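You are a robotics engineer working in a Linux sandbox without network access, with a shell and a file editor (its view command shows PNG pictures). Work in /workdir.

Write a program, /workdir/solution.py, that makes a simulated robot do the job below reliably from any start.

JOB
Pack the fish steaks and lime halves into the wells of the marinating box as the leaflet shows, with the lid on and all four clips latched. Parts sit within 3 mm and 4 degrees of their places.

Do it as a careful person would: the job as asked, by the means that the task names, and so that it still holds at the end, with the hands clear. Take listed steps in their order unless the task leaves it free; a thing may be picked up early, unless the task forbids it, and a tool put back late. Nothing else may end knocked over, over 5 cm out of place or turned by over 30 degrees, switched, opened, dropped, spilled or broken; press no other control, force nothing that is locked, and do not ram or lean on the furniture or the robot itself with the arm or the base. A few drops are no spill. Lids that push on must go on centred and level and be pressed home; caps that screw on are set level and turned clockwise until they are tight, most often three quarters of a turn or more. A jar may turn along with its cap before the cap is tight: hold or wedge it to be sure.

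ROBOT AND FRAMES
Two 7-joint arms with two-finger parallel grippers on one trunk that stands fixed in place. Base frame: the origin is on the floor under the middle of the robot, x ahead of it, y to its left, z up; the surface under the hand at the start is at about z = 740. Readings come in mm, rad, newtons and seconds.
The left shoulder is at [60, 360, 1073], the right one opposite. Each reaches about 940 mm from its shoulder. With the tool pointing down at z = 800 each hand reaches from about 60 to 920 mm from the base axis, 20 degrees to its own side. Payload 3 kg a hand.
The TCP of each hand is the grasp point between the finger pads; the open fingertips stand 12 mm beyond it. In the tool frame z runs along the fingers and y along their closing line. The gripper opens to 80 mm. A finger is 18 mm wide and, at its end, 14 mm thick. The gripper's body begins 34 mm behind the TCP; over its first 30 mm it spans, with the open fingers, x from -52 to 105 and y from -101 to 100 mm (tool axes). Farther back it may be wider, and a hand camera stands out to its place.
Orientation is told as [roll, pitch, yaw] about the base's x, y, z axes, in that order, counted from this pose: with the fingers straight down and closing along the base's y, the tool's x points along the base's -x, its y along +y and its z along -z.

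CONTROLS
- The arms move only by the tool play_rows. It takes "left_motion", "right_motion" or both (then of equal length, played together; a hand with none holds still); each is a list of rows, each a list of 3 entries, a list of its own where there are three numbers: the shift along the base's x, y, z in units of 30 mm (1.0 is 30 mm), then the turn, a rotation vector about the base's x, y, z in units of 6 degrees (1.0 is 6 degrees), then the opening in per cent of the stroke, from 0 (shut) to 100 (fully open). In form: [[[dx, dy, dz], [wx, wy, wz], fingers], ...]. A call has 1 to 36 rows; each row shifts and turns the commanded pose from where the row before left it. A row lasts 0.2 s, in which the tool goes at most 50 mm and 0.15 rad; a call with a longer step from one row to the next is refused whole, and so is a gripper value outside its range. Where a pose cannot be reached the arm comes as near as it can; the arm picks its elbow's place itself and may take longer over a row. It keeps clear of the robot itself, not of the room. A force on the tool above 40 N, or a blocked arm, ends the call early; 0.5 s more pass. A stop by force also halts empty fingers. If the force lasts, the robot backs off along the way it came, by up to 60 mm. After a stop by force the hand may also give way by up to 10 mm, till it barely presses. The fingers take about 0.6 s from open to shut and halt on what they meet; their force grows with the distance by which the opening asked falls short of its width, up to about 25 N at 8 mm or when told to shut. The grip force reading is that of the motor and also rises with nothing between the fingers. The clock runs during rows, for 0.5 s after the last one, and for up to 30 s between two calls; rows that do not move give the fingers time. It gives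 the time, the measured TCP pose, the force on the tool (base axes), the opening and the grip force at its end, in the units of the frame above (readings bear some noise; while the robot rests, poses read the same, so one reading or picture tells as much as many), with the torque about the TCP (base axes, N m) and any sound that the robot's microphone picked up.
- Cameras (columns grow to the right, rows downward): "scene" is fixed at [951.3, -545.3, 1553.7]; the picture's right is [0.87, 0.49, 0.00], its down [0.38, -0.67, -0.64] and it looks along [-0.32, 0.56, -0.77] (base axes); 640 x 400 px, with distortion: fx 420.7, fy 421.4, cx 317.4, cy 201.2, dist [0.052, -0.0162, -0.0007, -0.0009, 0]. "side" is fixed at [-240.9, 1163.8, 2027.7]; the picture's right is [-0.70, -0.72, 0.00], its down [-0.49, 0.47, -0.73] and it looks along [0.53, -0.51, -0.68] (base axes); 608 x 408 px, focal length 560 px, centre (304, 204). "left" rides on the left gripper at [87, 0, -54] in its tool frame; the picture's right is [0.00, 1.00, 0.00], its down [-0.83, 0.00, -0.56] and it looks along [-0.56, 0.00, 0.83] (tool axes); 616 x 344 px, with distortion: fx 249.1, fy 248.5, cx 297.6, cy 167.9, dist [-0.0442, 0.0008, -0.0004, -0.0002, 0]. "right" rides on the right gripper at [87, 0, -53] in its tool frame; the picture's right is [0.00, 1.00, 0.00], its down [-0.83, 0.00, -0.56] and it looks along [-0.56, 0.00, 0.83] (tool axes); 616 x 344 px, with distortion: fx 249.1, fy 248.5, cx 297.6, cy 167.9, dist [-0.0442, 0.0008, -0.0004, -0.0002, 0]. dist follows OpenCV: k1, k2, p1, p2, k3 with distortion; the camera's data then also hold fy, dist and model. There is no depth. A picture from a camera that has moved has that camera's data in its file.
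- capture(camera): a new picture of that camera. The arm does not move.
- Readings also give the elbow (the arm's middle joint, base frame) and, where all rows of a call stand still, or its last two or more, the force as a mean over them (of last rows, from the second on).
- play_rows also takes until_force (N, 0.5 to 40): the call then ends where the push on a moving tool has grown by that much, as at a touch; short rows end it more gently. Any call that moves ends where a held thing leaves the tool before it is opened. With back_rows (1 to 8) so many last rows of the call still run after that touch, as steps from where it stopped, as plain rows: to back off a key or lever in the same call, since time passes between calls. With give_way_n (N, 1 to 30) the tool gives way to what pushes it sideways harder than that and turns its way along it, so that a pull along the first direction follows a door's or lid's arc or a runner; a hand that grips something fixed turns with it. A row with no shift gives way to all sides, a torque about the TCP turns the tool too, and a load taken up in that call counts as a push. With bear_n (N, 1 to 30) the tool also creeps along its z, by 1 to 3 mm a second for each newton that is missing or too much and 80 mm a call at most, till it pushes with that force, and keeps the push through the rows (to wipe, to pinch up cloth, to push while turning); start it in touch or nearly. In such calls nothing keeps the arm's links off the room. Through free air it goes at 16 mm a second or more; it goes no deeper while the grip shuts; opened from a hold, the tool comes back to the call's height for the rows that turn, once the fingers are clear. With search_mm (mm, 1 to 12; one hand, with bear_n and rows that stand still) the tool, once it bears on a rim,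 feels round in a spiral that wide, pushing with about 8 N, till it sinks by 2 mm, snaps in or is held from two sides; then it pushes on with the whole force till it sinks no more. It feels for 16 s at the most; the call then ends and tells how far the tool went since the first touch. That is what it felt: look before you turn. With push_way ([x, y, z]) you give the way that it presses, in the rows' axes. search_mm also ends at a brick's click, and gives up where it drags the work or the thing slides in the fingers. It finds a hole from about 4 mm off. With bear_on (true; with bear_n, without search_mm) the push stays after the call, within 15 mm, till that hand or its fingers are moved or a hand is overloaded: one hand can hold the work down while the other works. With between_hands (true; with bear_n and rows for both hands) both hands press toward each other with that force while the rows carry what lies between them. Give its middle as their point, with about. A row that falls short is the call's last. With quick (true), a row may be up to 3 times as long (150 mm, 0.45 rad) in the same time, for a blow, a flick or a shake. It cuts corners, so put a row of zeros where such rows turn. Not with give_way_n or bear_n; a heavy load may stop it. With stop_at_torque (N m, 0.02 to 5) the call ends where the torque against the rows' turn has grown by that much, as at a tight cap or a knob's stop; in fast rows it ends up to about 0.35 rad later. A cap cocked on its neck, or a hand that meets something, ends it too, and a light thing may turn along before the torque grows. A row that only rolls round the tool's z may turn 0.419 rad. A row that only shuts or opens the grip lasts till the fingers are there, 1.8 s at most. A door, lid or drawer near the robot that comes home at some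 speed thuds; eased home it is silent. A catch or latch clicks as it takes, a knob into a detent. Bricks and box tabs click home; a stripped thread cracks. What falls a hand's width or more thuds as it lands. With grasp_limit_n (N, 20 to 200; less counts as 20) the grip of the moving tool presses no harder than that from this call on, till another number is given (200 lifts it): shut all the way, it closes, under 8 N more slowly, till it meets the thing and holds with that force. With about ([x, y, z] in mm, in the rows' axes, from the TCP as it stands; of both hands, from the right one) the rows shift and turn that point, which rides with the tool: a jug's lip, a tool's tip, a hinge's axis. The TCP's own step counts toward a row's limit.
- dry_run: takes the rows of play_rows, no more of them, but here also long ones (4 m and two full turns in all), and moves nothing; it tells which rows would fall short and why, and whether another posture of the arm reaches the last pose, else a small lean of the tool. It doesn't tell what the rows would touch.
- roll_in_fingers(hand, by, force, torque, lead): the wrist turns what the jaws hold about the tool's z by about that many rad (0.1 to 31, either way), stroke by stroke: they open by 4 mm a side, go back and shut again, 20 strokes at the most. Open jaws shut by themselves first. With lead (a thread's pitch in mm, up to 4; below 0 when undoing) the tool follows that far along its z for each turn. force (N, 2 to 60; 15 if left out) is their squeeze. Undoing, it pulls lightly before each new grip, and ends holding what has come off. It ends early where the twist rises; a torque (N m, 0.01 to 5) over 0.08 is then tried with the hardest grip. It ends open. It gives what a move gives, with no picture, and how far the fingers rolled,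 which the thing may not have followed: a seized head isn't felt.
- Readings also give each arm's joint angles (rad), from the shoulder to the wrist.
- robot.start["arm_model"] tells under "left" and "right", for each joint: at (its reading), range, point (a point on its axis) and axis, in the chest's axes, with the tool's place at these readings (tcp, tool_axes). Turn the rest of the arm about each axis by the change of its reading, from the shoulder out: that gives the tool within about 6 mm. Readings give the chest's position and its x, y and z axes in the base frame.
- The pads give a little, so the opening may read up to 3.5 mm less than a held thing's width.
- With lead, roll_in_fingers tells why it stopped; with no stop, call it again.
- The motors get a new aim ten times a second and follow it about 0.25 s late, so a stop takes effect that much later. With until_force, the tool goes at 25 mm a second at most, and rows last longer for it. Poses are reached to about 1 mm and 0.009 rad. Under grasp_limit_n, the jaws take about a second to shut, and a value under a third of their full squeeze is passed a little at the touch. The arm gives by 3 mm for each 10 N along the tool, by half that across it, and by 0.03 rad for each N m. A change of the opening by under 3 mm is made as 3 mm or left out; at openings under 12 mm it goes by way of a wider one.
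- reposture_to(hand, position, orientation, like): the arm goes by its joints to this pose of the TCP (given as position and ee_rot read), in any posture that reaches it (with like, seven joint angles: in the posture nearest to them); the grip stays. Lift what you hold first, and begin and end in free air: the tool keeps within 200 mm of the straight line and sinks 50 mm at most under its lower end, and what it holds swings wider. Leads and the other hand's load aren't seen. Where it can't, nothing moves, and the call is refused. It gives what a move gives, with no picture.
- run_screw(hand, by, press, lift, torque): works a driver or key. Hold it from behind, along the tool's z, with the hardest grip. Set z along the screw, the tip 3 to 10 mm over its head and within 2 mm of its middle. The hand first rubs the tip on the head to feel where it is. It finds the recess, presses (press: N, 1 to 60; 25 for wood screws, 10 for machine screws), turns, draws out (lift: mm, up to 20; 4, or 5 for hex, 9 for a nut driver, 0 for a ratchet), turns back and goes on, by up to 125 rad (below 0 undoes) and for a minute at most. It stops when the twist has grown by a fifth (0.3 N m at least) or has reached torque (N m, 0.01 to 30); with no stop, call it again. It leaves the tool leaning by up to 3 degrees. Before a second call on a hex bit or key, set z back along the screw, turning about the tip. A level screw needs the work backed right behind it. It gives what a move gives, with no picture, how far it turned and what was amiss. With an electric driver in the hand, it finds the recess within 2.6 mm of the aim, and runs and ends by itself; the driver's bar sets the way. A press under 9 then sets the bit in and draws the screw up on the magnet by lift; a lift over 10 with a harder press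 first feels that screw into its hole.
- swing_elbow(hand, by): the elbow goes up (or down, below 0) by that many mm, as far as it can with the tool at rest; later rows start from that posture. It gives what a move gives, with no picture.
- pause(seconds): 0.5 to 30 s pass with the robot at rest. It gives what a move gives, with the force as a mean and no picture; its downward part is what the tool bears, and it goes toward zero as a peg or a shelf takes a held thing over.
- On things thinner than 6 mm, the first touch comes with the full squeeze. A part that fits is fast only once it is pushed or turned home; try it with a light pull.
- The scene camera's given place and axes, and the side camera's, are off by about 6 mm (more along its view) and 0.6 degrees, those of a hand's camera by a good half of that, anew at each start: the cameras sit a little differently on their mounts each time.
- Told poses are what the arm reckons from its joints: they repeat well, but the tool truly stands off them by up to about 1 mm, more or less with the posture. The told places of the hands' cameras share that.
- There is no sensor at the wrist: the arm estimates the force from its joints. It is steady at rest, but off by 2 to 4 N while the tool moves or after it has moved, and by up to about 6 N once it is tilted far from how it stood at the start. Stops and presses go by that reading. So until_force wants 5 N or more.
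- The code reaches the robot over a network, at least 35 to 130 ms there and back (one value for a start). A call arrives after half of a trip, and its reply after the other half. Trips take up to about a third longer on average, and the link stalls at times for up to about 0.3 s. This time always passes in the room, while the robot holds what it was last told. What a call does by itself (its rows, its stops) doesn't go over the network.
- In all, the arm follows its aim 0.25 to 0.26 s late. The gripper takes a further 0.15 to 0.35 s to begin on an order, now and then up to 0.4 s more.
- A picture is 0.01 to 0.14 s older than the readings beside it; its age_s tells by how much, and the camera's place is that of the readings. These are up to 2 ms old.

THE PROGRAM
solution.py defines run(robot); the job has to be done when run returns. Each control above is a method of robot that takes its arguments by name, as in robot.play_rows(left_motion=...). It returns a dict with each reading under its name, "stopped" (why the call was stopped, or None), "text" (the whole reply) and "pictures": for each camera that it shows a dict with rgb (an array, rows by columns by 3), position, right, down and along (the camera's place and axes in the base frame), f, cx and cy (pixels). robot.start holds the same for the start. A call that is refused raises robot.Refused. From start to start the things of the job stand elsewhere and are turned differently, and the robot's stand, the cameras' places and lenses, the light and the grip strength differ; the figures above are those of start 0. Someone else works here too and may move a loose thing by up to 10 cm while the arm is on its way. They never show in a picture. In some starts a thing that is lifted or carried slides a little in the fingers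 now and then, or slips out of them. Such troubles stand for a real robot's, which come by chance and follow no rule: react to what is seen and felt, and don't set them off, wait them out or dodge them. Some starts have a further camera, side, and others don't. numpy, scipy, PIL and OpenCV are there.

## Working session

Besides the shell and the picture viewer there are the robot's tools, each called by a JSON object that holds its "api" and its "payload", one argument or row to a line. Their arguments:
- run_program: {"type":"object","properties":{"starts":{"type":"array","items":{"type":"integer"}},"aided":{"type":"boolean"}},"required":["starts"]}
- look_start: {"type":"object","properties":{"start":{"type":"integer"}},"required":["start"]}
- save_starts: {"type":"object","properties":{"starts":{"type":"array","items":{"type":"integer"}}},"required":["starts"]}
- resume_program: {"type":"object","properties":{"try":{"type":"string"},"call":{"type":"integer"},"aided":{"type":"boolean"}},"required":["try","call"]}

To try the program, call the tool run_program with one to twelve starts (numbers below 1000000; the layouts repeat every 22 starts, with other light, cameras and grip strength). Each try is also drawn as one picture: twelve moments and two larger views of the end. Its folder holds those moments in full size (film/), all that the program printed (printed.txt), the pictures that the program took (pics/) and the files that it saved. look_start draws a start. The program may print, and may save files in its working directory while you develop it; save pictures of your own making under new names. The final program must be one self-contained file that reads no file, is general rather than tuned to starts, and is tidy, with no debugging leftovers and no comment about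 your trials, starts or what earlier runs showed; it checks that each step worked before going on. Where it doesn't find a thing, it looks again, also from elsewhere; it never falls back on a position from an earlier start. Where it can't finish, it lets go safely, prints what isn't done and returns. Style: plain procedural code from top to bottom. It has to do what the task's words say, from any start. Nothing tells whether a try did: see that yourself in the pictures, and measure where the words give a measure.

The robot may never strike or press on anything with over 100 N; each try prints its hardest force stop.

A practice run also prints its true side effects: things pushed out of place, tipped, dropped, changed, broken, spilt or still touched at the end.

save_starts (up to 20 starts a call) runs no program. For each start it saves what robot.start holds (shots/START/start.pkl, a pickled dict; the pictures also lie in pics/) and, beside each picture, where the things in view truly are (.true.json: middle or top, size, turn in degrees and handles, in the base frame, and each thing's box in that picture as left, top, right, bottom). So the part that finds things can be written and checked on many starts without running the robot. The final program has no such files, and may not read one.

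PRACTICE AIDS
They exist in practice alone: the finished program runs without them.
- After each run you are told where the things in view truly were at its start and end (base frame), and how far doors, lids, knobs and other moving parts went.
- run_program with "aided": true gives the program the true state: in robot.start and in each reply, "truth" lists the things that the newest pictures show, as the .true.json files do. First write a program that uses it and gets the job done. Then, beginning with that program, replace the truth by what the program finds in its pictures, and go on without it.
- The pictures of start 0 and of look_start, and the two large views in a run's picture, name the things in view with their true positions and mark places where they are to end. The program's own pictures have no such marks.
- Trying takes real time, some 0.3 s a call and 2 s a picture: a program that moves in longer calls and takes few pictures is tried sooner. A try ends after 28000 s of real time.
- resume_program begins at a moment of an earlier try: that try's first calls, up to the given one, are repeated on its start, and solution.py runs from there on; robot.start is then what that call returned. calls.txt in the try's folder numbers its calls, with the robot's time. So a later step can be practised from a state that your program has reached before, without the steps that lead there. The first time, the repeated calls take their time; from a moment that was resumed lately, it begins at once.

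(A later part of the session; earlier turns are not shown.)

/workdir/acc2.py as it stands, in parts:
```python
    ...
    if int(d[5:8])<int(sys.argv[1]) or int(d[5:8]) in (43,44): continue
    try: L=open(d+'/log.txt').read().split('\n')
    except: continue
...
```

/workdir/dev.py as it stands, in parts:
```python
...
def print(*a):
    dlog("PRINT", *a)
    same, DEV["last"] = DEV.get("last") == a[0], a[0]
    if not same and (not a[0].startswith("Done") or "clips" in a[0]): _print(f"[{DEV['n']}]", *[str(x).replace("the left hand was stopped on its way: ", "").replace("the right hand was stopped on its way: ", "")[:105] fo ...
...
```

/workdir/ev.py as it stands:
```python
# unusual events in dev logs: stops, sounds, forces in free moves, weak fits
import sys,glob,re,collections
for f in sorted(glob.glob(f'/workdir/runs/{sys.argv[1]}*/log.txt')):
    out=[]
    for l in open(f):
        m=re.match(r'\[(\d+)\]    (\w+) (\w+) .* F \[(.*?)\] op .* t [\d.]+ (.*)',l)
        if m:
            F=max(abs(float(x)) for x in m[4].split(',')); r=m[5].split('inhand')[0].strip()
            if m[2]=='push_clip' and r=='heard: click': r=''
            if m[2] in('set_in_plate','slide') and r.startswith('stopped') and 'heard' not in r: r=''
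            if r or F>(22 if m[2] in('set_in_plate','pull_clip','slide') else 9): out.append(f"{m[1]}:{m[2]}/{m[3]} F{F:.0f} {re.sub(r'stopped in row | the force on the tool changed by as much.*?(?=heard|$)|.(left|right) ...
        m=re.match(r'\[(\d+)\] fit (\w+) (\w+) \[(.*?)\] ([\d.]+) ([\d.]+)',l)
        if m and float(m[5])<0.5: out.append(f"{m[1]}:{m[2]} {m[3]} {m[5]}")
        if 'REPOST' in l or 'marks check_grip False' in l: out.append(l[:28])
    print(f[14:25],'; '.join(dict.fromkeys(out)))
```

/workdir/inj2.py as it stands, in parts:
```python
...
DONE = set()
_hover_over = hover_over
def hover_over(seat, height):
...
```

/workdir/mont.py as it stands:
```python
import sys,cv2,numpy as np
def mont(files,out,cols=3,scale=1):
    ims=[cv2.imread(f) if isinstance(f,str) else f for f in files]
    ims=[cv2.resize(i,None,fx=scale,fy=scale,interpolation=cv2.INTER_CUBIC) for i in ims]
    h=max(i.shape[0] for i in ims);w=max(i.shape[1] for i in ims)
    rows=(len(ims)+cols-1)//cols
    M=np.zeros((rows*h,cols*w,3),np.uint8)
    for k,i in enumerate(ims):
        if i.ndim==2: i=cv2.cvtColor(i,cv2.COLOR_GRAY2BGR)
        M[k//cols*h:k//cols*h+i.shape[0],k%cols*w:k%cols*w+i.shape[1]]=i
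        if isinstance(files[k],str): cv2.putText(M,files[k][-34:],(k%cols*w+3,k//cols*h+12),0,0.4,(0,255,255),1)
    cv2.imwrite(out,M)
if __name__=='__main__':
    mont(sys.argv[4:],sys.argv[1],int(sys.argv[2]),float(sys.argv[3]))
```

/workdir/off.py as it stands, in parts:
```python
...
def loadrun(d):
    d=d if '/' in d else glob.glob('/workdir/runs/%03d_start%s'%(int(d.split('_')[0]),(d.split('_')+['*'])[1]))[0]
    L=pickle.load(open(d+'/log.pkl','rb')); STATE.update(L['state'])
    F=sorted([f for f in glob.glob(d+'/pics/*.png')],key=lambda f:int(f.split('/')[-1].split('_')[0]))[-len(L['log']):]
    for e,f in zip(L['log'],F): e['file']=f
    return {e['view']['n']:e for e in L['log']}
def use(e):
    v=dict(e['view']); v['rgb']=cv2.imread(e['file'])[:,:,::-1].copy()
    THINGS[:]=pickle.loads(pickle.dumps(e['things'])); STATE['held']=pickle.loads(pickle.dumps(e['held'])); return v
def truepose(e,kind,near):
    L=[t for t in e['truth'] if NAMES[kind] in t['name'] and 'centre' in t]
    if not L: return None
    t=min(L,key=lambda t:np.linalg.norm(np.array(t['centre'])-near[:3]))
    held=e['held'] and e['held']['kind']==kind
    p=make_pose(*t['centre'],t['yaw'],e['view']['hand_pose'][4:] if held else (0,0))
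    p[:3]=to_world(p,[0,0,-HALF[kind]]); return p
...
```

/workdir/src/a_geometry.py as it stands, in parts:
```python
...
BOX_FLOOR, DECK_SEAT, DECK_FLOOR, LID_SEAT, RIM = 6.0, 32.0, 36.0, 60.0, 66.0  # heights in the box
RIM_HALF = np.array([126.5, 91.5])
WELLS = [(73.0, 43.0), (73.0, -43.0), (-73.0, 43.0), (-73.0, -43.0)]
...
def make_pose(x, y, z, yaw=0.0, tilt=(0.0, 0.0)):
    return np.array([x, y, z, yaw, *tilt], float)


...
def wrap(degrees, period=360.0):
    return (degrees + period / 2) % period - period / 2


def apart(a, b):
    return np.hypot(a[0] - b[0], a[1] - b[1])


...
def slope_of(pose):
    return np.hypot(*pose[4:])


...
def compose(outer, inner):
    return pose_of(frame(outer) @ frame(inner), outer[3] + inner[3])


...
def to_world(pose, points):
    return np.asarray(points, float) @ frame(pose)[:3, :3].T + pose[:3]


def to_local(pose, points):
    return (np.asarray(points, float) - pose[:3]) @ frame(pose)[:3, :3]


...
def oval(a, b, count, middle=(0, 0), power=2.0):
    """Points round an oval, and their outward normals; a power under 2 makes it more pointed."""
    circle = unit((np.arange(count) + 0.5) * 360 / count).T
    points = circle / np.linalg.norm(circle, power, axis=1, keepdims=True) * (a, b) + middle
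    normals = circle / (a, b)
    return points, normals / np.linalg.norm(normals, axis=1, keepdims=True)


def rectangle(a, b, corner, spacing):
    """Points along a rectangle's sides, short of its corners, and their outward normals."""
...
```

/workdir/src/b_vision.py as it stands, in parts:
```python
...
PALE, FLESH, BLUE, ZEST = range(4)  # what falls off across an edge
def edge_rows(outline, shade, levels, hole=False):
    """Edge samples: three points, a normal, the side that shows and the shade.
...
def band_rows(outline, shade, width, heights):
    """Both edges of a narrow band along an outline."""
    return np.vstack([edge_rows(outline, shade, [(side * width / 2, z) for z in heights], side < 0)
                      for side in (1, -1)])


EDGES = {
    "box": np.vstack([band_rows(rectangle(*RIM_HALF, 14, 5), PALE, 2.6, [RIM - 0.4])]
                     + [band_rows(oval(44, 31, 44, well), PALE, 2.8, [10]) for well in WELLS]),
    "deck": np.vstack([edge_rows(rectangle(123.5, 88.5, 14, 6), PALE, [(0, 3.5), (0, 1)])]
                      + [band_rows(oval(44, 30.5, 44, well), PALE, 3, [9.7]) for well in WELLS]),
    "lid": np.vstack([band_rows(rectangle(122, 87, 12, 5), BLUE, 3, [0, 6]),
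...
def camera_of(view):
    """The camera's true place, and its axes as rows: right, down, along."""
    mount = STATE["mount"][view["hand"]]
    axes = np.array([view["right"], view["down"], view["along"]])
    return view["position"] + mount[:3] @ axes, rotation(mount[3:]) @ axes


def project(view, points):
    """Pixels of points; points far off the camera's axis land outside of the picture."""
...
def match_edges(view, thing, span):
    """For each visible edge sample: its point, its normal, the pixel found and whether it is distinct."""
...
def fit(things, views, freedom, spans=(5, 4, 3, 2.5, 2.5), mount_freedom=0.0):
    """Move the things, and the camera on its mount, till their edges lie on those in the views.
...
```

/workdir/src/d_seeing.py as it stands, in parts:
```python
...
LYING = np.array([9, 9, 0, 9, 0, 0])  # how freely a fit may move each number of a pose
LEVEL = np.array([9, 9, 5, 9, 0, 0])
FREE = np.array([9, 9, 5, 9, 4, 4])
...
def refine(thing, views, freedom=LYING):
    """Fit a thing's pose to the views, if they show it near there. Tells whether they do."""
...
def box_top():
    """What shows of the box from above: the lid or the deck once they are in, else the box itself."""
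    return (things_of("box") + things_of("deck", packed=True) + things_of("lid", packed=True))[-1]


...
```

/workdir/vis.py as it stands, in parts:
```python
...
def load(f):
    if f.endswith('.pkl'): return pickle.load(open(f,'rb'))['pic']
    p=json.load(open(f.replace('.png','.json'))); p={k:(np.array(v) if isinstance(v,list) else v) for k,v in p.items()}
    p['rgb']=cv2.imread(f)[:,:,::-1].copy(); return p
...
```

```bash
cd /workdir && ls shots | head -30 | tr '\n' ' '; ls shots/0/pics 2>/dev/null || ls shots/*/pics | head; python3 - <<'E'
import json,glob
f=sorted(glob.glob('/workdir/shots/*/pics/*scene*.true.json'))[0]
d=json.load(open(f)); 
T=d['things'] if isinstance(d,dict) else d
print(d.keys() if isinstance(d,dict) else '')
for t in T[:5]: print(t)
E
cat off.py
```

```text
0 1 10 11 12 13 14 15 16 17 18 19 2 20 21 3 4 5 6 7 8 9 000_left.json
000_left.png
000_left.true.json
000_right.json
000_right.png
000_right.true.json
000_scene.json
000_scene.png
000_scene.true.json
000_side.json
000_side.png
000_side.true.json
dict_keys(['time_s', 'things'])
{'name': 'steel marinating box', 'centre': [741.0, 189.0, 773.0], 'size': [256.0, 186.0, 66.0], 'yaw': -118.0, 'tilt': 0, 'foot_top_z': [740.0, 806.0], 'box': [324, 135, 450, 236]}
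{'name': 'white upper deck', 'centre': [608.0, 525.0, 755.0], 'size': [247.0, 177.0, 30.0], 'yaw': -104.0, 'tilt': 0, 'foot_top_z': [740.0, 770.0], 'box': [341, 77, 433, 137]}
{'name': 'clear box lid', 'centre': [931.0, 546.0, 756.0], 'size': [258.0, 188.0, 32.0], 'yaw': 180.0, 'tilt': 0, 'foot_top_z': [740.0, 772.0], 'box': [442, 103, 547, 163]}
{'name': 'turmeric rubbed fish steak', 'centre': [551.0, -108.0, 751.0], 'size': [76.0, 48.0, 18.0], 'yaw': -30.0, 'tilt': 0, 'foot_top_z': [742.0, 760.0], 'box': [245, 227, 268, 254]}
{'name': 'turmeric rubbed fish steak', 'centre': [604.0, -221.0, 751.0], 'size': [76.0, 48.0, 18.0], 'yaw': -84.0, 'tilt': 0, 'foot_top_z': [742.0, 760.0], 'box': [233, 272, 260, 305]}
import glob,pickle,json,time,sys
exec(''.join(open(f).read() for f in sorted(glob.glob('/workdir/src/*.py'))))
from mont import mont
from scipy.spatial.transform import Rotation as Rot
np.set_printoptions(precision=2,suppress=True,linewidth=200)
def reset():
    STATE.update(mount={h:np.zeros(6) for h in('left','right')},gain={}); THINGS.clear()
def mkview(pic,r,h):
    T=np.eye(4);T[:3,:3]=Rot.from_euler('xyz',r[h+'_ee_rot']).as_matrix();T[:3,3]=r[h+'_position']
    return dict(pic,hand=h,opening=r[h+'_opening'],hand_pose=pose_of(T))
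def oldview(f,h='left'):
    d=pickle.load(open(f,'rb')); return mkview(d['pic'],d['r'],h)
def new(kind,*p,packed=False):
    return dict(kind=kind,pose=make_pose(*p),packed=packed)
def draw(view,things,s=2,crop=None):
    im=cv2.resize(np.clip(view['rgb']*STATE['gain'][view['hand']]*150,0,255).astype(np.uint8)[:,:,::-1],None,fx=s,fy=s,interpolation=cv2.INTER_CUBIC)
    for t in things:
        P,N,F,ok=match_edges(view,t,2.5); U=project(view,to_world(t['pose'],P))
        for u,f,o,n in zip(U,F,ok,N):
            g=o and abs((u-f)@n)<1.2
            cv2.circle(im,tuple(np.round((u+.5)*s-.5).astype(int).tolist()),1,(0,255,0) if g else (255,0,255),-1)
    if crop:
        c=(project(view,things[0]['pose'][:3]+[0,0,10])*s).astype(int); im=np.pad(im,((crop,crop),(crop,crop),(0,0)));c=np.clip(c,0,[616*s,344*s]); im=im[c[1]:c[1]+2*crop,c[0]:c[0]+2*crop]
    return np.ascontiguousarray(im)
NAMES = {"steak": "steak", "lime": "lime half", "deck": "deck", "lid": "box lid", "box": "marinating box", "leaflet": "leaflet", "dish": "dish"}
HALF = {"steak": 9, "lime": 10, "deck": 15, "lid": 16, "box": 33, "leaflet": 133, "dish": 4}
def loadrun(d):
    d=d if '/' in d else glob.glob('/workdir/runs/%03d_start%s'%(int(d.split('_')[0]),(d.split('_')+['*'])[1]))[0]
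    L=pickle.load(open(d+'/log.pkl','rb')); STATE.update(L['state'])
    F=sorted([f for f in glob.glob(d+'/pics/*.png')],key=lambda f:int(f.split('/')[-1].split('_')[0]))[-len(L['log']):]
    for e,f in zip(L['log'],F): e['file']=f
    return {e['view']['n']:e for e in L['log']}
def use(e):
    v=dict(e['view']); v['rgb']=cv2.imread(e['file'])[:,:,::-1].copy()
    THINGS[:]=pickle.loads(pickle.dumps(e['things'])); STATE['held']=pickle.loads(pickle.dumps(e['held'])); return v
def truepose(e,kind,near):
    L=[t for t in e['truth'] if NAMES[kind] in t['name'] and 'centre' in t]
    if not L: return None
    t=min(L,key=lambda t:np.linalg.norm(np.array(t['centre'])-near[:3]))
    held=e['held'] and e['held']['kind']==kind
    p=make_pose(*t['centre'],t['yaw'],e['view']['hand_pose'][4:] if held else (0,0))
    p[:3]=to_world(p,[0,0,-HALF[kind]]); return p
def ortho(v,pose,z,w,h,s=5,grid=10,img=None):
    X,Y=np.meshgrid(np.arange(-w*s,w*s+1)/s,-np.arange(-h*s,h*s+1)/s)
    P=to_world(pose,np.stack([X,Y,0*X+z],-1)); uv=project(v,P).astype(np.float32)
    if img is None: img=np.clip(v['rgb']*STATE['gain'][v['hand']]*170,0,255).astype(np.uint8)[:,:,::-1].copy()
    im=cv2.remap(img,uv,None,cv2.INTER_CUBIC)
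    if im.ndim==2: im=cv2.cvtColor(im,cv2.COLOR_GRAY2BGR)
    if grid:
      for gx in range(-(w//grid)*grid,w+1,grid):
        for gy in range(-(h//grid)*grid,h+1,grid):
            cv2.circle(im,(int((gx+w)*s),int((h-gy)*s)),1 if gx==0 and gy==0 else 0,(0,255,255),-1)
    return im
def subject(e):
    v=e['view']
    if 'inspect' in e['stack'] and 'measure_box' not in e['stack']: return np.array([*v['position'][:2],790])
    return v['hand_pose'][:3]

def cases(d,kind):
    """(category, entry, true pose) for the pictures of one run that show a thing of this kind at work"""
    R=loadrun(d); out=[]; prev=None
    for n,e in R.items():
        st=e['stack']; v=e['view']; held=e['held']
        cat='top' if 'confirm' in st else 'well' if 'inspect' in st and 'measure_box' not in st else ('ref' if held else 'close') if st[-1]=='pick' else 'hover' if held and 'measure_box' not in st else None
        if not cat or (held and held['kind']!=kind): continue
        if cat in('top','well'):
            d_=rotation([0,0,0])@(v['along']*np.cos(np.radians(9))-v['down']*np.sin(np.radians(9))); z=790 if cat=='well' and any(t['kind']=='deck' and t['packed'] for t in e['things']) else 750
            near=v['position']+d_*(z-v['position'][2])/d_[2]
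        else: near=v['hand_pose'][:3]-[0,0,10 if held else 35]
        p=truepose(e,kind,near)
        if p is None or apart(p,near)>22: continue
        if cat=='ref': p[4:]=0
        out.append((cat,e,p))
    return out
```

```bash
cd /workdir && cat > wl.py <<'E'
exec(open('off.py').read())
EDGES['wellbox']=band_rows(oval(44, 31, 44), PALE, 2.8, [10]); EDGES['welldeck']=band_rows(oval(44, 30.5, 44), PALE, 3, [9.7])
out={}
for d in sorted(glob.glob('runs/04[12]*'))+sorted(glob.glob('runs/036*')):
    R=loadrun(d)
    for n,e in R.items():
        if e['held'] or not ('measure_box' in e['stack'] or 'inspect' in e['stack']): continue
        v=use(e); top=dict(box_top())
        if top['kind']=='lid': continue
        top['pose']=top['pose'].copy()
        if fit([top],[v],LEVEL)[0][0]<0.5: continue
        cat=(top['kind'],'inspect' if 'inspect' in e['stack'] else 'whole')
        P,N,F,ok=match_edges(v,top,2.5); mis=((F-project(v,to_world(top['pose'],P)))*N).sum(1)
        mm=(camera_of(v)[0][2]-to_world(top['pose'],P)[:,2])/v['f']
        row=[top['pose'][2]]
        for k,h in ((0,120),(1,85)):
            s=ok&(abs(P[:,k])>h)&(abs(P[:,k])>(117,80)[k]); sg=np.sign((project(v,to_world(top['pose'],P*1.001))-project(v,to_world(top['pose'],P*(1,1,1.001))))*N).sum(1)
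            dirn=np.zeros((len(P),3)); dirn[:,k]=np.sign(P[:,k]); g=((project(v,to_world(top['pose'],P+dirn))-project(v,to_world(top['pose'],P)))*N).sum(1)
            both=[np.mean(np.clip(mis/g,-2,2)[s&(P[:,k]*q>0)]) if (s&(P[:,k]*q>0)).sum()>6 else np.nan for q in (1,-1)]
            row.append(np.mean(both))
        W=[]
        for w in WELLS:
            t=dict(kind='well'+top['kind'],pose=compose(top['pose'],make_pose(*w,0)))
            (m,sh),=fit([t],[v],np.array([9,9,0,0,0,0]),(2.5,2.5))
            W.append((to_local(top['pose'],t['pose'][:3])[:2]-w)*np.sign(w) if m>0.5 and sh>0.7 else [np.nan]*2)
        out.setdefault(cat,[]).append(row+list(np.mean(W,0)))
import warnings; warnings.simplefilter('ignore')
for c,v in out.items(): v=np.array(v); print(c,len(v),(~np.isnan(v)).sum(0),'z, rim x, rim y, well x, well y',np.nanmean(v,0),np.nanstd(v,0))
E
python3 wl.py 2>&1 | grep -v -i warn | tail
```

```text
  both=[np.mean(np.clip(mis/g,-2,2)[s&(P[:,k]*q>0)]) if (s&(P[:,k]*q>0)).sum()>6 else np.nan for q in (1,-1)]
('box', 'whole') 30 [30 17 30 30 30] z, rim x, rim y, well x, well y [739.8   -0.02  -0.04   0.33   0.18] [0.14 0.1  0.04 0.1  0.05]
('box', 'inspect') 130 [130  26  99  15  15] z, rim x, rim y, well x, well y [740.21  -0.32  -0.27   0.12   0.18] [0.43 0.33 0.23 0.12 0.06]
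('deck', 'inspect') 216 [216  92 144  33  33] z, rim x, rim y, well x, well y [771.46   0.    -0.21  -0.01   0.07] [0.28 0.24 0.2  0.09 0.08]
('deck', 'whole') 45 [45 34 39 35 35] z, rim x, rim y, well x, well y [771.4   -0.4   -0.45   0.09   0.09] [0.23 0.13 0.21 0.08 0.06]
```

```bash
cd /workdir && python3 - <<'E'
import pickle,numpy as np
np.set_printoptions(precision=2,suppress=True,linewidth=170)
rows=[r for r in pickle.load(open('acc2.pkl','rb')) if r['k'][0] in('steak','lime')]
rows.sort(key=lambda r:-np.hypot(*(r['t']-r['e'])))
for r in rows[:14]: print(r['run'],r['k'],'est',r['e'],'true',r['t'],'parterr',r['pe'],'holder',r['he'],r['hyaw'],'n',r['n'])
print(np.sort([np.hypot(*r['t']) for r in rows])[-20:])
for nm,f in (('low',lambda k:k[3]==6),('lime',lambda k:k[0]=='lime'),('up',lambda k:k[0]=='steak' and k[3]==36)):
    S=[r for r in rows if f(r['k']) and int(r['run'][:3])>=34]; F=np.array([r['first']*np.sign(np.array(r['k'][1:3])+1e-3) for r in S]); d=np.hypot(*F.T)
    print(nm,len(S),'first',np.median(F,0),'>1.3',(d>1.3).mean(),'>1.0',(d>1).mean())
# nudge results
N=[(np.hypot(*a['e']),np.hypot(*b['e'])) for r in rows if int(r['run'][:3])>=34 for a,b in zip(r['all'],r['all'][1:]) if np.hypot(*(a['e']-b['e']))>0.5]
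print(np.array(N).T)
E
```

```text
025_start43 ('steak', -73, 43, 6) est [0.4 1.4] true [-1.3 -1.2] parterr [-1.3 -2.2 -0. ] holder [ 0.5  0.4 -0. ] -0.7 n 2
025_start43 ('steak', -73, 43, 36) est [0.6 1.2] true [-1.2 -1.1] parterr [-0.2 -2.3 -0. ] holder [ 1.4 -1.  -0. ] -0.7 n 3
041_start50 ('steak', -73, 43, 36) est [0.8 0.6] true [-0.7 -1.6] parterr [-1.   0.4 -0. ] holder [ 1.4 -0.6 -0. ] -0.2 n 2
041_start49 ('steak', 73, 43, 36) est [-0.1 -1.2] true [ 2.3 -0.7] parterr [ 0.3 -1.1 -0. ] holder [-0.2 -0.1 -0. ] -0.3 n 2
041_start50 ('steak', -73, -43, 6) est [-0.4  1.4] true [-1.6 -0.3] parterr [-1.1  1.1 -0. ] holder [ 0.6 -0.  -0. ] 0.1 n 4
029_start22 ('steak', 73, -43, 36) est [-0.7  0.5] true [0.9 1.8] parterr [-0.5 -0.6 -0. ] holder [-0.8  0.9 -0. ] -0.2 n 2
041_start46 ('steak', -73, 43, 36) est [ 0.2 -0.7] true [-1.1  0.9] parterr [1.1 0.5 0. ] holder [-0.2  1.4  0. ] 0.7 n 3
029_start30 ('lime', 0, 55, 36) est [-0.1  0.1] true [0.9 1.9] parterr [ 1.   0.1 -0. ] holder [ 0.3  0.1 -0. ] 0.4 n 2
025_start43 ('steak', -73, -43, 6) est [0.2 0.5] true [-0.8 -1.1] parterr [-1.3 -1.8 -0. ] holder [-0.3 -0.3 -0. ] -0.7 n 4
029_start23 ('steak', -73, -43, 6) est [-0.1  0.6] true [-1.8 -0.2] parterr [-0.8  1.7  0. ] holder [-1.3 -0.1  0. ] -0.4 n 2
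041_start50 ('steak', -73, 43, 6) est [-0.1  0.7] true [-1.6 -0.4] parterr [-0.4  0.4 -0. ] holder [ 0.8 -1.  -0. ] -0.0 n 2
029_start30 ('steak', -73, 43, 36) est [ 0.9 -0.4] true [1.3 1.4] parterr [ 1.1  1.  -0. ] holder [ 0.3  0.4 -0. ] 0.4 n 2
027_start44 ('steak', 73, -43, 6) est [ 0.  -0.5] true [1.3 0.8] parterr [ 0.8 -0.7 -0. ] holder [ 0.2  1.  -0. ] 0.2 n 3
037_start44 ('steak', 73, -43, 6) est [ 1.2 -0.4] true [2.1 1.2] parterr [ 0.3 -0.3  0. ] holder [-0.7  1.3  0. ] 0.2 n 2
[2.02 2.02 2.02 2.09 2.1  2.11 2.11 2.24 2.28 2.3  2.32 2.4  2.4  2.42 2.56 2.62 2.62 2.62 2.68 2.82]
low 80 first [ 0.6 -0.1] >1.3 0.2875 >1.0 0.45
lime 35 first [-0.2 -0.3] >1.3 0.22857142857142856 >1.0 0.45714285714285713
up 68 first [-0.3 -0.4] >1.3 0.3382352941176471 >1.0 0.5294117647058824
[[ 2.24  2.31  0.82  2.43  1.63  1.58  5.02  3.08  2.5   1.48  2.12  1.64  1.75  1.5   1.96  1.56  1.35  1.84  1.71 28.21  7.23  3.07  1.66  2.15  2.16  1.84 24.37
   6.08  1.98  0.71  3.92  2.38  2.2   1.53  1.25  2.56  2.02  1.84  4.26  2.21  2.19  1.89  3.96  2.2   1.96  1.32  1.43  1.53  0.45]
 [ 0.71  0.81  0.58  0.45  1.13  0.58  3.08  2.5   1.48  1.2   0.89  0.81  1.63  0.57  1.56  0.51  0.51  0.28  0.41  7.23  3.07  1.66  2.15  1.36  0.42  0.14  6.08
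   1.98  0.73  0.92  1.04  0.6   1.12  0.51  0.71  2.02  1.08  1.04  2.21  0.51  1.    0.4   2.2   1.96  1.32  0.5   1.17  0.54  0.73]]
```

```bash
cd /workdir && python3 - <<'E'
import pickle,numpy as np
np.set_printoptions(precision=2,suppress=True,linewidth=170)
def R(a): a=np.radians(a); return np.array([[np.cos(a),-np.sin(a)],[np.sin(a),np.cos(a)]])
rows=[r for r in pickle.load(open('acc2.pkl','rb')) if r['k'][0] in('steak','lime')]
for run in sorted({r['run'] for r in rows}):
    S=[r for r in rows if r['run']==run and r['k'][0]=='steak']
    if len(S)<8: continue
    P=np.array([r['pe'][:2] for r in S]); H=np.array([np.r_[r['he'][:2],r['hyaw']] for r in S]); Lm=np.array([r['pe'][:2] for r in rows if r['run']==run and r['k'][0]=='lime'])
    D=np.array([(r['t']-r['e'])*np.sign(r['k'][1:3]) for r in S])
    print(run,'part',P.mean(0),P.std(0),'lime',Lm.mean(0),'holder',H.mean(0),H.std(0),'outward',D.mean(0))
E
```

```text
025_start25 part [ 0.07 -0.62] [0.61 0.35] lime [-0.25 -0.65] holder [ 0.3  -0.29  0.35] [0.16 0.49 0.15] outward [ 0.46 -0.12]
025_start26 part [-0.65  0.31] [0.41 0.37] lime [ 0.   -0.15] holder [-0.36 -0.11 -0.46] [0.57 0.33 0.3 ] outward [-0.01  0.11]
025_start27 part [0.34 0.08] [0.43 0.66] lime [0.2  0.15] holder [ 0.09  0.55 -0.02] [0.25 0.13 0.19] outward [ 0.44 -0.04]
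025_start28 part [-0.15  0.7 ] [0.36 0.37] lime [ 0.2 -0.1] holder [-0.29  0.12  0.44] [0.39 0.41 0.22] outward [-0.01 -0.05]
025_start29 part [0.66 0.16] [0.43 0.61] lime [ 0.75 -0.15] holder [ 0.52 -0.08 -0.03] [0.24 0.13 0.38] outward [ 0.34 -0.2 ]
025_start34 part [0.4  0.64] [0.21 0.55] lime [0.3 0.3] holder [ 0.38  0.65 -0.35] [0.45 0.25 0.05] outward [ 0.42 -0.22]
025_start38 part [0.5  0.19] [0.69 0.32] lime [ 0.45 -0.2 ] holder [0.29 0.28 0.16] [0.32 0.22 0.17] outward [ 0.54 -0.12]
025_start43 part [ 0.1  -1.44] [0.99 0.57] lime [ 0.35 -1.05] holder [ 0.57 -1.07 -0.7 ] [0.57 0.79 0.1 ] outward [ 0.71 -0.31]
027_start35 part [ 0.1  -1.11] [0.57 0.63] lime [-0.15 -0.4 ] holder [-0.05 -0.74  0.03] [0.29 0.31 0.08] outward [0.71 0.32]
029_start22 part [-0.21  0.09] [0.36 0.46] lime [-0.4  0.6] holder [-0.19  0.33 -0.06] [0.53 0.35 0.14] outward [ 0.45 -0.11]
029_start23 part [-0.94  0.16] [0.51 0.83] lime [-1.1  -0.05] holder [-1.19 -0.33  0.04] [0.29 0.22 0.46] outward [ 0.62 -0.26]
029_start24 part [-0.16  0.64] [0.49 0.58] lime [-0.6   0.85] holder [-0.16  0.51  0.2 ] [0.13 0.25 0.26] outward [0.59 0.11]
029_start30 part [0.47 0.7 ] [0.44 0.44] lime [0.55 0.25] holder [0.14 0.71 0.36] [0.27 0.45 0.09] outward [0.49 0.  ]
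035_start32 part [0.18 0.74] [0.61 0.79] lime [-0.1   0.85] holder [0.06 0.81 0.23] [0.35 0.43 0.26] outward [ 0.62 -0.04]
035_start35 part [ 0.19 -0.89] [0.33 0.44] lime [-0.35 -0.45] holder [ 0.01 -0.55  0.16] [0.2  0.19 0.14] outward [ 0.24 -0.  ]
036_start26 part [-0.18  0.34] [0.27 0.45] lime [ 0.25 -0.2 ] holder [ 0.14 -0.28 -0.79] [0.49 0.4  0.11] outward [-0.29 -0.02]
036_start31 part [-0.06  0.3 ] [0.47 0.48] lime [-0.25  0.45] holder [-0.09  0.74 -0.21] [0.23 0.19 0.2 ] outward [0.38 0.09]
036_start34 part [0.21 0.51] [0.29 0.54] lime [0.2 0.2] holder [ 0.04  0.64 -0.36] [0.43 0.17 0.09] outward [0.38 0.31]
036_start36 part [-0.02 -0.14] [0.4  0.58] lime [-0.1  -0.25] holder [-0.27 -0.55 -0.69] [0.31 0.27 0.03] outward [0.37 0.13]
037_start44 part [0.16 0.45] [0.47 1.  ] lime [-0.15  1.2 ] holder [-0.29  0.53 -0.09] [0.38 0.5  0.4 ] outward [ 0.64 -0.06]
041_start46 part [0.05 0.7 ] [0.64 0.5 ] lime [0.1 0.8] holder [-0.12  0.71  0.5 ] [0.4  0.5  0.23] outward [ 0.38 -0.1 ]
041_start47 part [0.09 0.24] [0.65 0.67] lime [0.05 0.15] holder [ 0.11 -0.08  0.15] [0.34 0.31 0.14] outward [0.39 0.06]
041_start49 part [-0.06  0.16] [0.37 0.77] lime [ 0.3 -0.2] holder [ 0.15  0.3  -0.28] [0.28 0.5  0.07] outward [ 0.49 -0.05]
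041_start50 part [-0.19  0.12] [0.71 0.49] lime [ 0.6  -0.15] holder [ 0.51 -0.56 -0.06] [0.7  0.52 0.12] outward [0.23 0.05]
042_start51 part [-0.25  0.42] [0.52 0.4 ] lime [-0.45  0.6 ] holder [-0.34  0.51  0.41] [0.4  0.14 0.11] outward [ 0.54 -0.21]
042_start60 part [-0.84  0.41] [0.38 0.43] lime [-1.   -0.05] holder [-1.26  0.49  0.09] [0.21 0.46 0.13] outward [ 0.24 -0.25]
042_start61 part [-0.26  0.03] [0.65 0.6 ] lime [-0.3  -0.25] holder [-0.38 -0.2   0.14] [0.47 0.39 0.32] outward [0.4  0.12]
042_start62 part [0.18 0.94] [0.52 0.28] lime [0.5 0.1] holder [0.46 0.51 0.26] [0.34 0.23 0.07] outward [-0.13 -0.31]
042_start63 part [-0.01  0.08] [0.44 0.87] lime [0.1 0.1] holder [-0.31  0.3  -0.03] [0.33 0.3  0.24] outward [ 0.65 -0.  ]
042_start65 part [ 0.16 -0.39] [0.56 0.31] lime [0.15 0.35] holder [ 0.2   0.15 -0.21] [0.31 0.35 0.03] outward [ 0.59 -0.01]
```

```bash
cd /workdir && cat > wl2.py <<'E'
exec(open('off.py').read())
import re
arr=lambda s:np.array(s.replace(',',' ').split(),float)
out={}
for d in sorted(glob.glob('runs/04[12]*')+glob.glob('runs/03[5-7]*')+glob.glob('runs/029*')):
    if not glob.glob(d+'/log.pkl'): continue
    R=loadrun(d)
    for m in re.finditer(r'\[(\d+)\] RESULT (steak|lime)\((\S+)\) est \[(.*?)\] true \[(.*?)\] (\S+) tilt \S+ True',open(d+'/log.txt').read()):
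        k=arr(m[3]); est=arr(m[4])[:2]; t=arr(m[5])[:2]
        if m[2]=='lime': est=np.array([-est[1],est[0]])
        if np.hypot(*est)>3: continue
        v=use(R[int(m[1])]); top=dict(box_top())
        if not refine(top,[v]): continue
        A=top['pose'].copy(); fit([top],[v],LEVEL); B=top['pose'].copy(); fit([top],[v],FREE); C=top['pose']
        pl=lambda P:to_local(A,to_world(P,(*k[:2],20)))[:2]-k[:2]
        s=np.sign(k[:2]+1e-3)
        out.setdefault((m[2],k[2]),[]).append(np.r_[(t-est)*s,(t-est+pl(B))*s,(t-est+pl(C))*s])
for c,v in out.items(): print(c,len(v),np.mean(v,0),np.std(v,0))
E
python3 wl2.py
```

```text
('steak', np.float64(6.0)) 210 [ 0.32 -0.07  0.36 -0.08  0.38 -0.12] [0.61 0.72 0.61 0.73 0.57 0.72]
('lime', np.float64(36.0)) 91 [ 0.37  0.11  0.23 -0.02  0.26  0.02] [0.67 0.6  0.62 0.57 0.65 0.56]
('steak', np.float64(36.0)) 196 [ 0.51  0.07  0.46 -0.03  0.46  0.04] [0.71 0.85 0.7  0.83 0.7  0.82]
```

```bash
cd /workdir && cat > wl3.py <<'E'
import re,glob,numpy as np
np.set_printoptions(precision=2,suppress=True,linewidth=170)
def R(a): a=np.radians(a); return np.array([[np.cos(a),-np.sin(a)],[np.sin(a),np.cos(a)]])
arr=lambda s:np.array(s.replace(',',' ').split(),float)
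G={}
for d in sorted(glob.glob('runs/04[12]*')+glob.glob('runs/03[5-7]*')):
    try: L=open(d+'/log.txt').read().split('\n')
    except: continue
    cur={}
    for l in L:
        if m:=re.match(r'\[\d+\]    \w+ \w+ (\w) \d+ \[(.*?)\] \[(.*?)\]',l): h=m[1]; hy=arr(m[3])[2]
        if m:=re.match(r'\[(\d+)\] fit (confirm|line_up|inspect) (steak|lime) .* ERR \[(.*?)\]',l): cur.setdefault((m[1],m[3],m[2]),[]).append(np.r_[arr(m[4])[:2]@R(hy),arr(m[4])[2]]); kind=m[3]
        if m:=re.match(r'\[(\d+)\] marks (inspect|check_grip) True .* ERR \[(.*?)\]',l): cur.setdefault((m[1],kind,'marks '+m[2]),[]).append(np.r_[arr(m[3])[:2]@R(hy),arr(m[3])[2]])
    for (n,k,w),v in cur.items():
        G.setdefault((k,w,'last'),[]).append(v[-1])
        if w=='line_up': G.setdefault((k,w,'first'),[]).append(v[0])
for k,v in sorted(G.items()):
    v=np.array(v); v=v[np.hypot(v[:,0],v[:,1])<4]; print(k,len(v),v.mean(0),v.std(0))
E
python3 wl3.py
```

```text
('lime', 'confirm', 'last') 47 [-0.33 -0.06  0.26] [0.5  0.42 0.98]
('lime', 'inspect', 'last') 74 [-0.23 -0.03  0.  ] [0.53 0.45 0.  ]
('lime', 'line_up', 'first') 40 [ 0.3  -0.12 -0.03] [1.06 0.53 0.98]
('lime', 'line_up', 'last') 41 [-0.05 -0.09  0.23] [0.49 0.5  0.3 ]
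('lime', 'marks check_grip', 'last') 68 [-0.13  0.12  0.17] [0.49 0.74 0.46]
('steak', 'confirm', 'last') 252 [-0.16 -0.07 -0.46] [0.58 0.55 0.83]
('steak', 'inspect', 'last') 341 [-0.31  0.19 -0.03] [0.8  0.73 0.38]
('steak', 'line_up', 'first') 243 [-0.77 -0.01  0.37] [1.22 0.62 1.27]
('steak', 'line_up', 'last') 243 [-0.5   0.01  0.44] [0.56 0.56 0.8 ]
('steak', 'marks check_grip', 'last') 287 [-0.61  0.04  0.74] [0.77 0.59 0.57]
('steak', 'marks inspect', 'last') 336 [-0.28 -0.09 -0.03] [0.7  0.59 0.38]
```

```bash
cd /workdir && cat > wl4.py <<'E'
exec(open('off.py').read())
VAR={'cur':(36.5,23.1,[(0, 15.2), (-1.5, 17.3)]),'a':(36.5,23.1,[(0, 14.2), (-1.5, 17.3)]),'b':(36.5,23.1,[(0, 15.2), (-2.5, 17.3)]),'c':(36.5,23.1,[(0, 15.6)]),'d':(36.5,23.1,[(0, 15.2), (-3.5, 18)]),'e':(36.8,23.3,[(0, 15.6)])}
out={}
for d in sorted(glob.glob('runs/04[12]*')+glob.glob('runs/036*')):
    R=loadrun(d); E=list(R.values())
    for a,c in zip(E,E[1:]):
        if 'confirm' not in a['stack'] or c['stack'][-1]!='line_up': continue
        p=truepose(c,'steak',c['view']['hand_pose'][:3]-[0,0,35])
        if p is None or apart(p,c['view']['hand_pose'])>15 or c['view']['hand']!='left': continue
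        va=use(a); vc=use(c); hy=vc['hand_pose'][3]
        if abs(wrap(hy-p[3],180))>5 or slope_of(vc['hand_pose'])>2: continue
        for k,(A,B,lv) in VAR.items():
            EDGES['steak']=edge_rows(oval(A,B,64,power=1.87),FLESH,lv)
            t=dict(kind='steak',pose=p.copy()); fit([t],[va],LYING); top=t['pose'].copy()
            (m,_),=fit([t],[va,vc],LEVEL)
            hp=make_pose(*p[:3],hy)
            out.setdefault(k,[]).append(np.r_[to_local(hp,top[:3])[:2],to_local(hp,t['pose'][:3]),wrap(t['pose'][3]-p[3]),m])
for k,v in out.items(): print(k,len(v),np.mean(v,0),np.std(v,0))
E
python3 wl4.py
cat > wl5.py <<'E'
exec(open('off.py').read())
def box(h,r): return np.vstack([band_rows(rectangle(*RIM_HALF, 14, 5), PALE, 2.6, [RIM - r])]+ [band_rows(oval(44, 31, 44, well), PALE, 2.8, [h]) for well in WELLS])
def deck(h,g,e): return np.vstack([edge_rows(rectangle(123.5-g, 88.5-g, 14, 6), PALE, [(0, e), (0, 1)])]+ [band_rows(oval(44, 30.5, 44, well), PALE, 3, [h]) for well in WELLS])
VAR={'box':{'cur':box(10,.4),'10.5':box(10.5,.4),'10.5,0':box(10.5,0),'11':box(11,.4)},'deck':{'cur':deck(9.7,0,3.5),'9.2':deck(9.2,0,3.5),'9.2,3':deck(9.2,0.3,3),'8.8':deck(8.8,0.3,3)}}
out={}
for d in sorted(glob.glob('runs/04[12]*')+glob.glob('runs/036*')):
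    R=loadrun(d); E=list(R.values())
    for a,b,c in zip(E,E[1:],E[2:]):
        if not(a['held'] and a['held']['kind']=='steak' and 'hover_over' in a['stack'] and 'hover_over' in b['stack'] and 'inspect' in c['stack']): continue
        va=use(a); vc=use(c); top=box_top(); kind=top['kind']
        loc=to_local(top['pose'],b['view']['hand_pose'][:3])[:2]; s=np.sign(loc); w=(*(s*(73,43)),10)
        for k,rows in VAR[kind].items():
            EDGES[kind]=rows; P=[]; M=[]
            for v in (va,vc):
                t=dict(top,pose=top['pose'].copy()); M.append(fit([t],[v],LYING)[0][0]); P.append(to_local(top['pose'],to_world(t['pose'],w))[:2])
            out.setdefault((kind,k),[]).append(np.r_[(P[0]-P[1])*s,M])
for k,v in out.items(): print(k,len(v),np.mean(v,0),np.std(v,0))
E
python3 wl5.py
```

```text
cur 112 [-0.17  0.01 -0.63 -0.05  0.77  0.01  0.98] [0.44 0.6  0.41 0.56 0.36 0.56 0.03]
a 112 [-0.19  0.01 -0.56 -0.04  1.03  0.01  0.99] [0.45 0.61 0.4  0.56 0.35 0.54 0.02]
b 112 [-0.17  0.01 -0.62 -0.04  1.21  0.05  0.96] [0.44 0.6  0.43 0.56 0.37 0.57 0.04]
c 112 [-0.17  0.01 -0.61 -0.04  0.92  0.06  0.96] [0.44 0.59 0.44 0.56 0.37 0.59 0.04]
d 112 [-0.17  0.01 -0.62 -0.04  1.21  0.05  0.96] [0.44 0.6  0.43 0.56 0.36 0.57 0.04]
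e 112 [-0.15  0.01 -0.42 -0.04  0.54  0.03  0.98] [0.44 0.59 0.41 0.56 0.37 0.54 0.04]
('box', 'cur') 54 [ 0.28 -0.01  0.59  0.8 ] [0.31 0.29 0.07 0.05]
('box', '10.5') 54 [ 0.09 -0.01  0.6   0.82] [0.32 0.29 0.07 0.04]
('box', '10.5,0') 54 [ 0.15 -0.05  0.59  0.8 ] [0.36 0.32 0.07 0.04]
('box', '11') 54 [-0.08 -0.01  0.6   0.82] [0.37 0.31 0.07 0.04]
('deck', 'cur') 56 [-0.35  0.1   0.66  0.85] [0.46 0.33 0.07 0.05]
('deck', '9.2') 56 [-0.17  0.08  0.67  0.86] [0.4  0.33 0.07 0.05]
('deck', '9.2,3') 56 [-0.23  0.1   0.64  0.87] [0.39 0.33 0.08 0.05]
('deck', '8.8') 56 [-0.07  0.08  0.64  0.87] [0.36 0.33 0.09 0.05]
```

```bash
cd /workdir && sed -i "s/^VAR=.*/VAR={'f':(36.9,23.1,[(0, 15.2), (-1.5, 17.3)]),'g':(37.2,23.3,[(0, 15.2), (-1.5, 17.3)]),'h':(37.2,23.3,[(0, 15.6)]),'i':(37.0,23.2,[(0, 15.2), (-1.7, 17.3)]),'j':(36.8,23.2,[(0, 14.4), (-1.5, 17.3)]),'k':(37.1,23.4,[(0, 15.2), (-2, 17.3)])}/" wl4.py && python3 wl4.py
```

```text
f 112 [-0.15  0.01 -0.44 -0.04  0.52  0.01  0.99] [0.44 0.6  0.4  0.56 0.35 0.54 0.03]
g 112 [-0.13  0.01 -0.17 -0.04  0.17 -0.    0.99] [0.44 0.59 0.4  0.56 0.36 0.53 0.03]
h 112 [-0.13  0.   -0.24 -0.04  0.31  0.02  0.98] [0.44 0.59 0.4  0.56 0.36 0.54 0.03]
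i 112 [-0.15  0.01 -0.35 -0.04  0.48 -0.    0.99] [0.44 0.59 0.4  0.56 0.35 0.53 0.03]
j 112 [-0.17  0.01 -0.35 -0.04  0.72  0.01  0.99] [0.44 0.6  0.4  0.56 0.35 0.53 0.02]
k 112 [-0.14  0.01 -0.2  -0.04  0.38  0.    0.98] [0.44 0.59 0.4  0.56 0.36 0.53 0.03]
```

```bash
cd /workdir && cat ed.py inj2.py; python3 ev.py 044 2>&1 | cut -c1-200 | head -70; for s in 53 54 57 58; do echo == $s; grep -h "PRINT\|FALLEN\|INJ" runs/044_start$s/log.txt | cut -c1-170 | head -60 | awk 'NR<=42'; done
```

```text
import re
A,B,C,D,J=['/workdir/src/'+x for x in('a_geometry.py','b_vision.py','c_motion.py','d_seeing.py','e_job.py')]
def sub(f,a,b,n=1):
    s=open(f).read(); assert a in s,(f,a); open(f,'w').write(s.replace(a,b,n))
def setdef(f,name,text):
    """replace a top-level def (text may be empty)"""
    s=open(f).read(); m=re.search(r'^def %s\(.*?\n(?=\n\n\S|\n*\Z)'%name,s,re.S|re.M); assert m,name
    if text: s=s[:m.start()]+text.strip('\n')+'\n'+s[m.end():]
    else: s=s[:m.start()]+s[m.end()+2:]
    open(f,'w').write(s)

RNG = np.random.default_rng(int(time.time()))
DONE = set()
_hover_over = hover_over
def hover_over(seat, height):
    key = tuple(seat["pose"][:3])
    if seat["kind"] == "steak" and key not in DONE:
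        DONE.add(key)
        goal = setting_pose(seat, plan_setting(seat)); goal = raised(goal, cruise_height() - goal[2])
        d = RNG.uniform(-25, 45)
        travel("left", next(p for p in np.linspace(STATE["aim"]["left"], goal, 200) if (abs(to_local(the("box")["pose"], p[:3])[:2]) - RIM_HALF).max() < d))
        op = STATE["opening"]["left"]; fingers("left", reading("left", "opening") + 6); fingers("left", op)
        raise Trouble(f"INJECTED at {to_local(the('box')['pose'], hand_pose('left')[:3])[:2].astype(int)}")
    return _hover_over(seat, height)
_steps = leaflet_steps
def leaflet_steps():
    return [s for s in _steps() if "steaks" in s[0] or "deck" in s[0]]
044_start53 136:put_aside/fetch F1 8 :
044_start54 121:put_aside/fetch F2 8 :; 147:inspect steak 0.45; 147:inspect steak 0.44; 227:put_aside/fetch F1 8 :; 246:move/hover_over F3 14 :; 268:move/hover_over F2 15 :; 289:move/hover_over F2 14 
044_start57 232:move/fly F2 6 : the held thing left the tool; the commanded po; 342:move/trim F10 ; 343:move/trim F11 ; 344:pick/fetch F6 3 :; 358:pick/fetch F2 3 :; 374:pick/fetch F2 3 :
044_start58 [21] REPOSTURE right [-0.9  ; [26] REPOSTURE right [-0.9  ; 130:put_aside/fetch F2 8 :; 227:put_aside/fetch F1 8 :
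== 53
[56] PRINT Trouble with the lower steaks: INJECTED at [ -72 -116]
[66] FALLEN steak 0.81 [692.5  71.2 770.1 -82.4  62.9  11.1] ERR [-2.   3.3 -2. ] -8.4 tilt 59.0
[80] FALLEN steak 0.77 [648.5  16.6 761.5 -49.  -93.2 -21.7] ERR [-4.5 -3.6 -3.4] -62.0 tilt 90.0
[84] PRINT Trouble with the lower steaks: the fingertips felt nothing to slide
[96] FALLEN steak 0.72 [647.7  18.1 765.3 -39.2 -92.3 -16.8] ERR [-4.9 -2.1  0.7] -52.2 tilt 90.0
[100] PRINT Trouble with the lower steaks: the fingertips felt nothing to slide
[112] FALLEN steak 0.70 [657.5  20.  764.7  31.5 -91.1 -15. ] ERR [ 5.  -0.1  0.3] 18.5 tilt 90.0
[125] FALLEN steak 0.74 [658.    2.  746.2  15.5  -4.9 -23.4] ERR [ 0.4 -1.2 -3.6] -2.5 tilt 164.0
[177] PRINT Trouble with the lower steaks: INJECTED at [ -24 -114]
[187] FALLEN steak 0.70 [738.7  64.4 777.3 -20.1 -44.5 -81.8] ERR [2.8 0.7 1.8] -80.1 tilt 90.0
[200] FALLEN steak 0.80 [737.4  61.3 772.8   7.7 -33.5 -79.3] ERR [ 0.1 -0.2  0.5] -55.3 tilt 87.0
[204] PRINT Trouble with the lower steaks: the fingertips felt nothing to slide
[216] FALLEN steak 0.78 [736.2  59.6 770.2  11.4 -24.2 -81. ] ERR [-0.4  0.2  1. ] -57.6 tilt 89.0
[219] PRINT Trouble with the lower steaks: the fingertips felt nothing to slide
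[231] FALLEN steak 0.78 [736.8  53.5 765.7  31.4 -23.4 -83.2] ERR [ 0.2 -1.   1.2] -42.6 tilt 90.0
[234] PRINT Trouble with the lower steaks: the fingertips felt nothing to slide
[246] FALLEN steak 0.75 [735.6  52.  767.8  40.1 -21.6 -81.9] ERR [-1.  -2.8  3.6] -33.9 tilt 90.0
[249] PRINT Trouble with the lower steaks: the fingertips felt nothing to slide
[249] PRINT Giving up: too many troubles with the lower steaks. Not done: the lower steaks, the deck, the upper steaks
[253] PRINT Done: the hands
== 54
[54] PRINT Trouble with the lower steaks: INJECTED at [-165   63]
[64] FALLEN steak 0.82 [587.9  85.9 732.3 -15.1   2.1  -2.3] ERR [ 0.5 -0.5 -7.7] 1.9 tilt 0.0
[100] PRINT Trouble with the lower steaks: INJECTED at [-126  -36]
[110] FALLEN steak 0.67 [695.1  92.9 800.7 -34.6  -4.8  -3.5] ERR [-0.5  0.7 -5.3] -10.6 tilt 0.0
[186] PRINT Trouble with the lower steaks: INJECTED at [-112   48]
[196] FALLEN steak 0.48 [632.1 188.5 750.9  65.1  -8.3   1.7] ERR [-2.6 -2.2  0.8] -5.9 tilt 172.0
[196] FALLEN steak 0.49 [634.4 191.3 753.5  64.3  -0.5  -8.8] ERR [-1.9 -0.7  3.3] -6.7 tilt 172.0
[196] FALLEN steak 0.45 [634.  191.1 751.7  69.6  -2.5  -6.8] ERR [-2.1 -0.5  1.7] -1.4 tilt 172.0
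[196] FALLEN steak 0.51 [635.5 190.4 751.6  82.7  -2.3 -11.2] ERR [-1.3 -1.2  1.5] 11.7 tilt 172.0
[196] FALLEN steak 0.49 [635.7 190.9 748.9  66.9   0.3  -3.2] ERR [ 0.2 -1.2 -1.1] -4.1 tilt 172.0
[246] PRINT Trouble with the lower steaks: the left hand was stopped on its way: stopped in row 14 (left hand): the force on the tool changed by as much as was asked; the
[268] PRINT Trouble with the lower steaks: the left hand was stopped on its way: stopped in row 15 (left hand): the force on the tool changed by as much as was asked; the
[289] PRINT Trouble with the lower steaks: the left hand was stopped on its way: stopped in row 14 (left hand): the force on the tool changed by as much as was asked; the
[311] PRINT Trouble with the lower steaks: the left hand was stopped on its way: stopped in row 14 (left hand): the force on the tool changed by as much as was asked; the
[333] PRINT Trouble with the lower steaks: the left hand was stopped on its way: stopped in row 15 (left hand): the force on the tool changed by as much as was asked; the
[333] PRINT Giving up: too many troubles with the lower steaks. Not done: the lower steaks, the deck, the upper steaks
[341] PRINT Done: the hands
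== 57
[55] PRINT Trouble with the lower steaks: INJECTED at [-114   72]
[65] FALLEN steak 0.76 [516.   76.3 799.7  13.8   3.5   0.6] ERR [ 0.1 -1.2 -6.3] 3.8 tilt 0.0
[111] PRINT Trouble with the lower steaks: INJECTED at [-170    5]
[121] FALLEN steak 0.89 [497.5 -56.6 740.4 -27.5  -8.7   1.6] ERR [-0.3 -2.2 -1.7] -1.5 tilt 176.0
[176] PRINT Trouble with the lower steaks: INJECTED at [-122  -27]
[186] FALLEN steak 0.50 [628.7  87.6 746.6 -99.8  -4.5  -6.5] ERR [-1.3 -5.6 -4.5] -5.8 tilt 180.0
[186] FALLEN steak 0.51 [630.4  92.4 746.8 -87.6  -7.   -5.5] ERR [ 0.6 -0.5 -4.3] 6.4 tilt 180.0
[186] FALLEN steak 0.52 [629.2  94.4 750.6  61.2  -2.9   0.8] ERR [ 0.3  0.9 -0.4] -24.8 tilt 180.0
[186] FALLEN steak 0.52 [628.3  88.1 744.3  60.5 -10.5   2.5] ERR [-0.3 -4.3 -6.9] -25.5 tilt 180.0
[186] FALLEN steak 0.49 [629.5  87.6 744.1  82.4  -8.7  -3.8] ERR [-0.1 -5.  -7. ] -3.6 tilt 180.0
[232] PRINT Trouble with the lower steaks: the left hand was stopped on its way: stopped in row 6 (left hand): the held thing left the tool; the commanded pose is now the
[244] FALLEN steak 0.82 [ 440.9 -132.3  730.6   90.9   13.    -0.7] ERR [  0.8   3.7 -11.7] 5.9 tilt 0.0
[301] PRINT Trouble with the lower steaks: INJECTED at [-124  -54]
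[311] FALLEN steak 0.68 [588.9  60.5 771.8   2.6  99.1 -17.6] ERR [-3.7 -1.2 -0.9] 15.6 tilt 82.0
[325] FALLEN steak 0.68 [598.1  60.9 763.2 -93.4  87.1 -21.2] ERR [ 6.9 -0.8 -7.8] -84.4 tilt 96.0
[339] FALLEN steak 0.69 [633.9 103.4 748.5 -88.4  -8.9  -5.3] ERR [ 3.   3.7 -2.6] 2.6 tilt 180.0
[344] PRINT Trouble with the lower steaks: the fingers met something on the way to the steak
[356] FALLEN steak 0.73 [628.4 100.5 752.  -96.6  -9.1   5.9] ERR [-0.6 -0.1  0.9] -5.6 tilt 180.0
[358] PRINT Trouble with the lower steaks: the fingers met something on the way to the steak
[370] FALLEN steak 0.71 [630.6 101.9 752.7 -81.6  -0.3   2.5] ERR [-0.   0.9  0.7] 9.4 tilt 170.0
[374] PRINT Trouble with the lower steaks: the fingers met something on the way to the steak
[374] PRINT Giving up: too many troubles with the lower steaks. Not done: the lower steaks, the deck, the upper steaks
[378] PRINT Done: the hands
== 58
[62] PRINT Trouble with the lower steaks: INJECTED at [-166  131]
[72] FALLEN steak 0.86 [516.5  97.  736.8  -5.9  -1.4  -0.1] ERR [-0.5  0.2 -3.2] -2.9 tilt 0.0
[109] PRINT Trouble with the lower steaks: INJECTED at [-126   37]
[119] FALLEN steak 0.78 [608.4 141.7 804.2 -24.6  -1.4   3.2] ERR [-0.1  1.9 -1.8] -2.6 tilt 0.0
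[170] PRINT Trouble with the lower steaks: INJECTED at [-113   33]
[180] FALLEN steak 0.63 [606.9 220.6 750.6 -98.8  12.1  -9.7] ERR [0.4 0.8 0.3] -3.8 tilt 172.0
[244] PRINT Trouble with the lower steaks: INJECTED at [-103  -22]
[254] FALLEN steak 0.71 [707.6 186.5 773.8   4.2  66.6 -54.3] ERR [1.9 0.5 0.4] 37.2 tilt 98.0
[254] PRINT Trouble with the lower steaks: a steak stands on edge out of reach
[256] PRINT Trouble with the lower steaks: a steak stands on edge out of reach
[258] PRINT Trouble with the lower steaks: a steak stands on edge out of reach
[260] PRINT Trouble with the lower steaks: a steak stands on edge out of reach
[260] PRINT Giving up: too many troubles with the lower steaks. Not done: the lower steaks, the deck, the upper steaks
[262] PRINT Done: the hands
```

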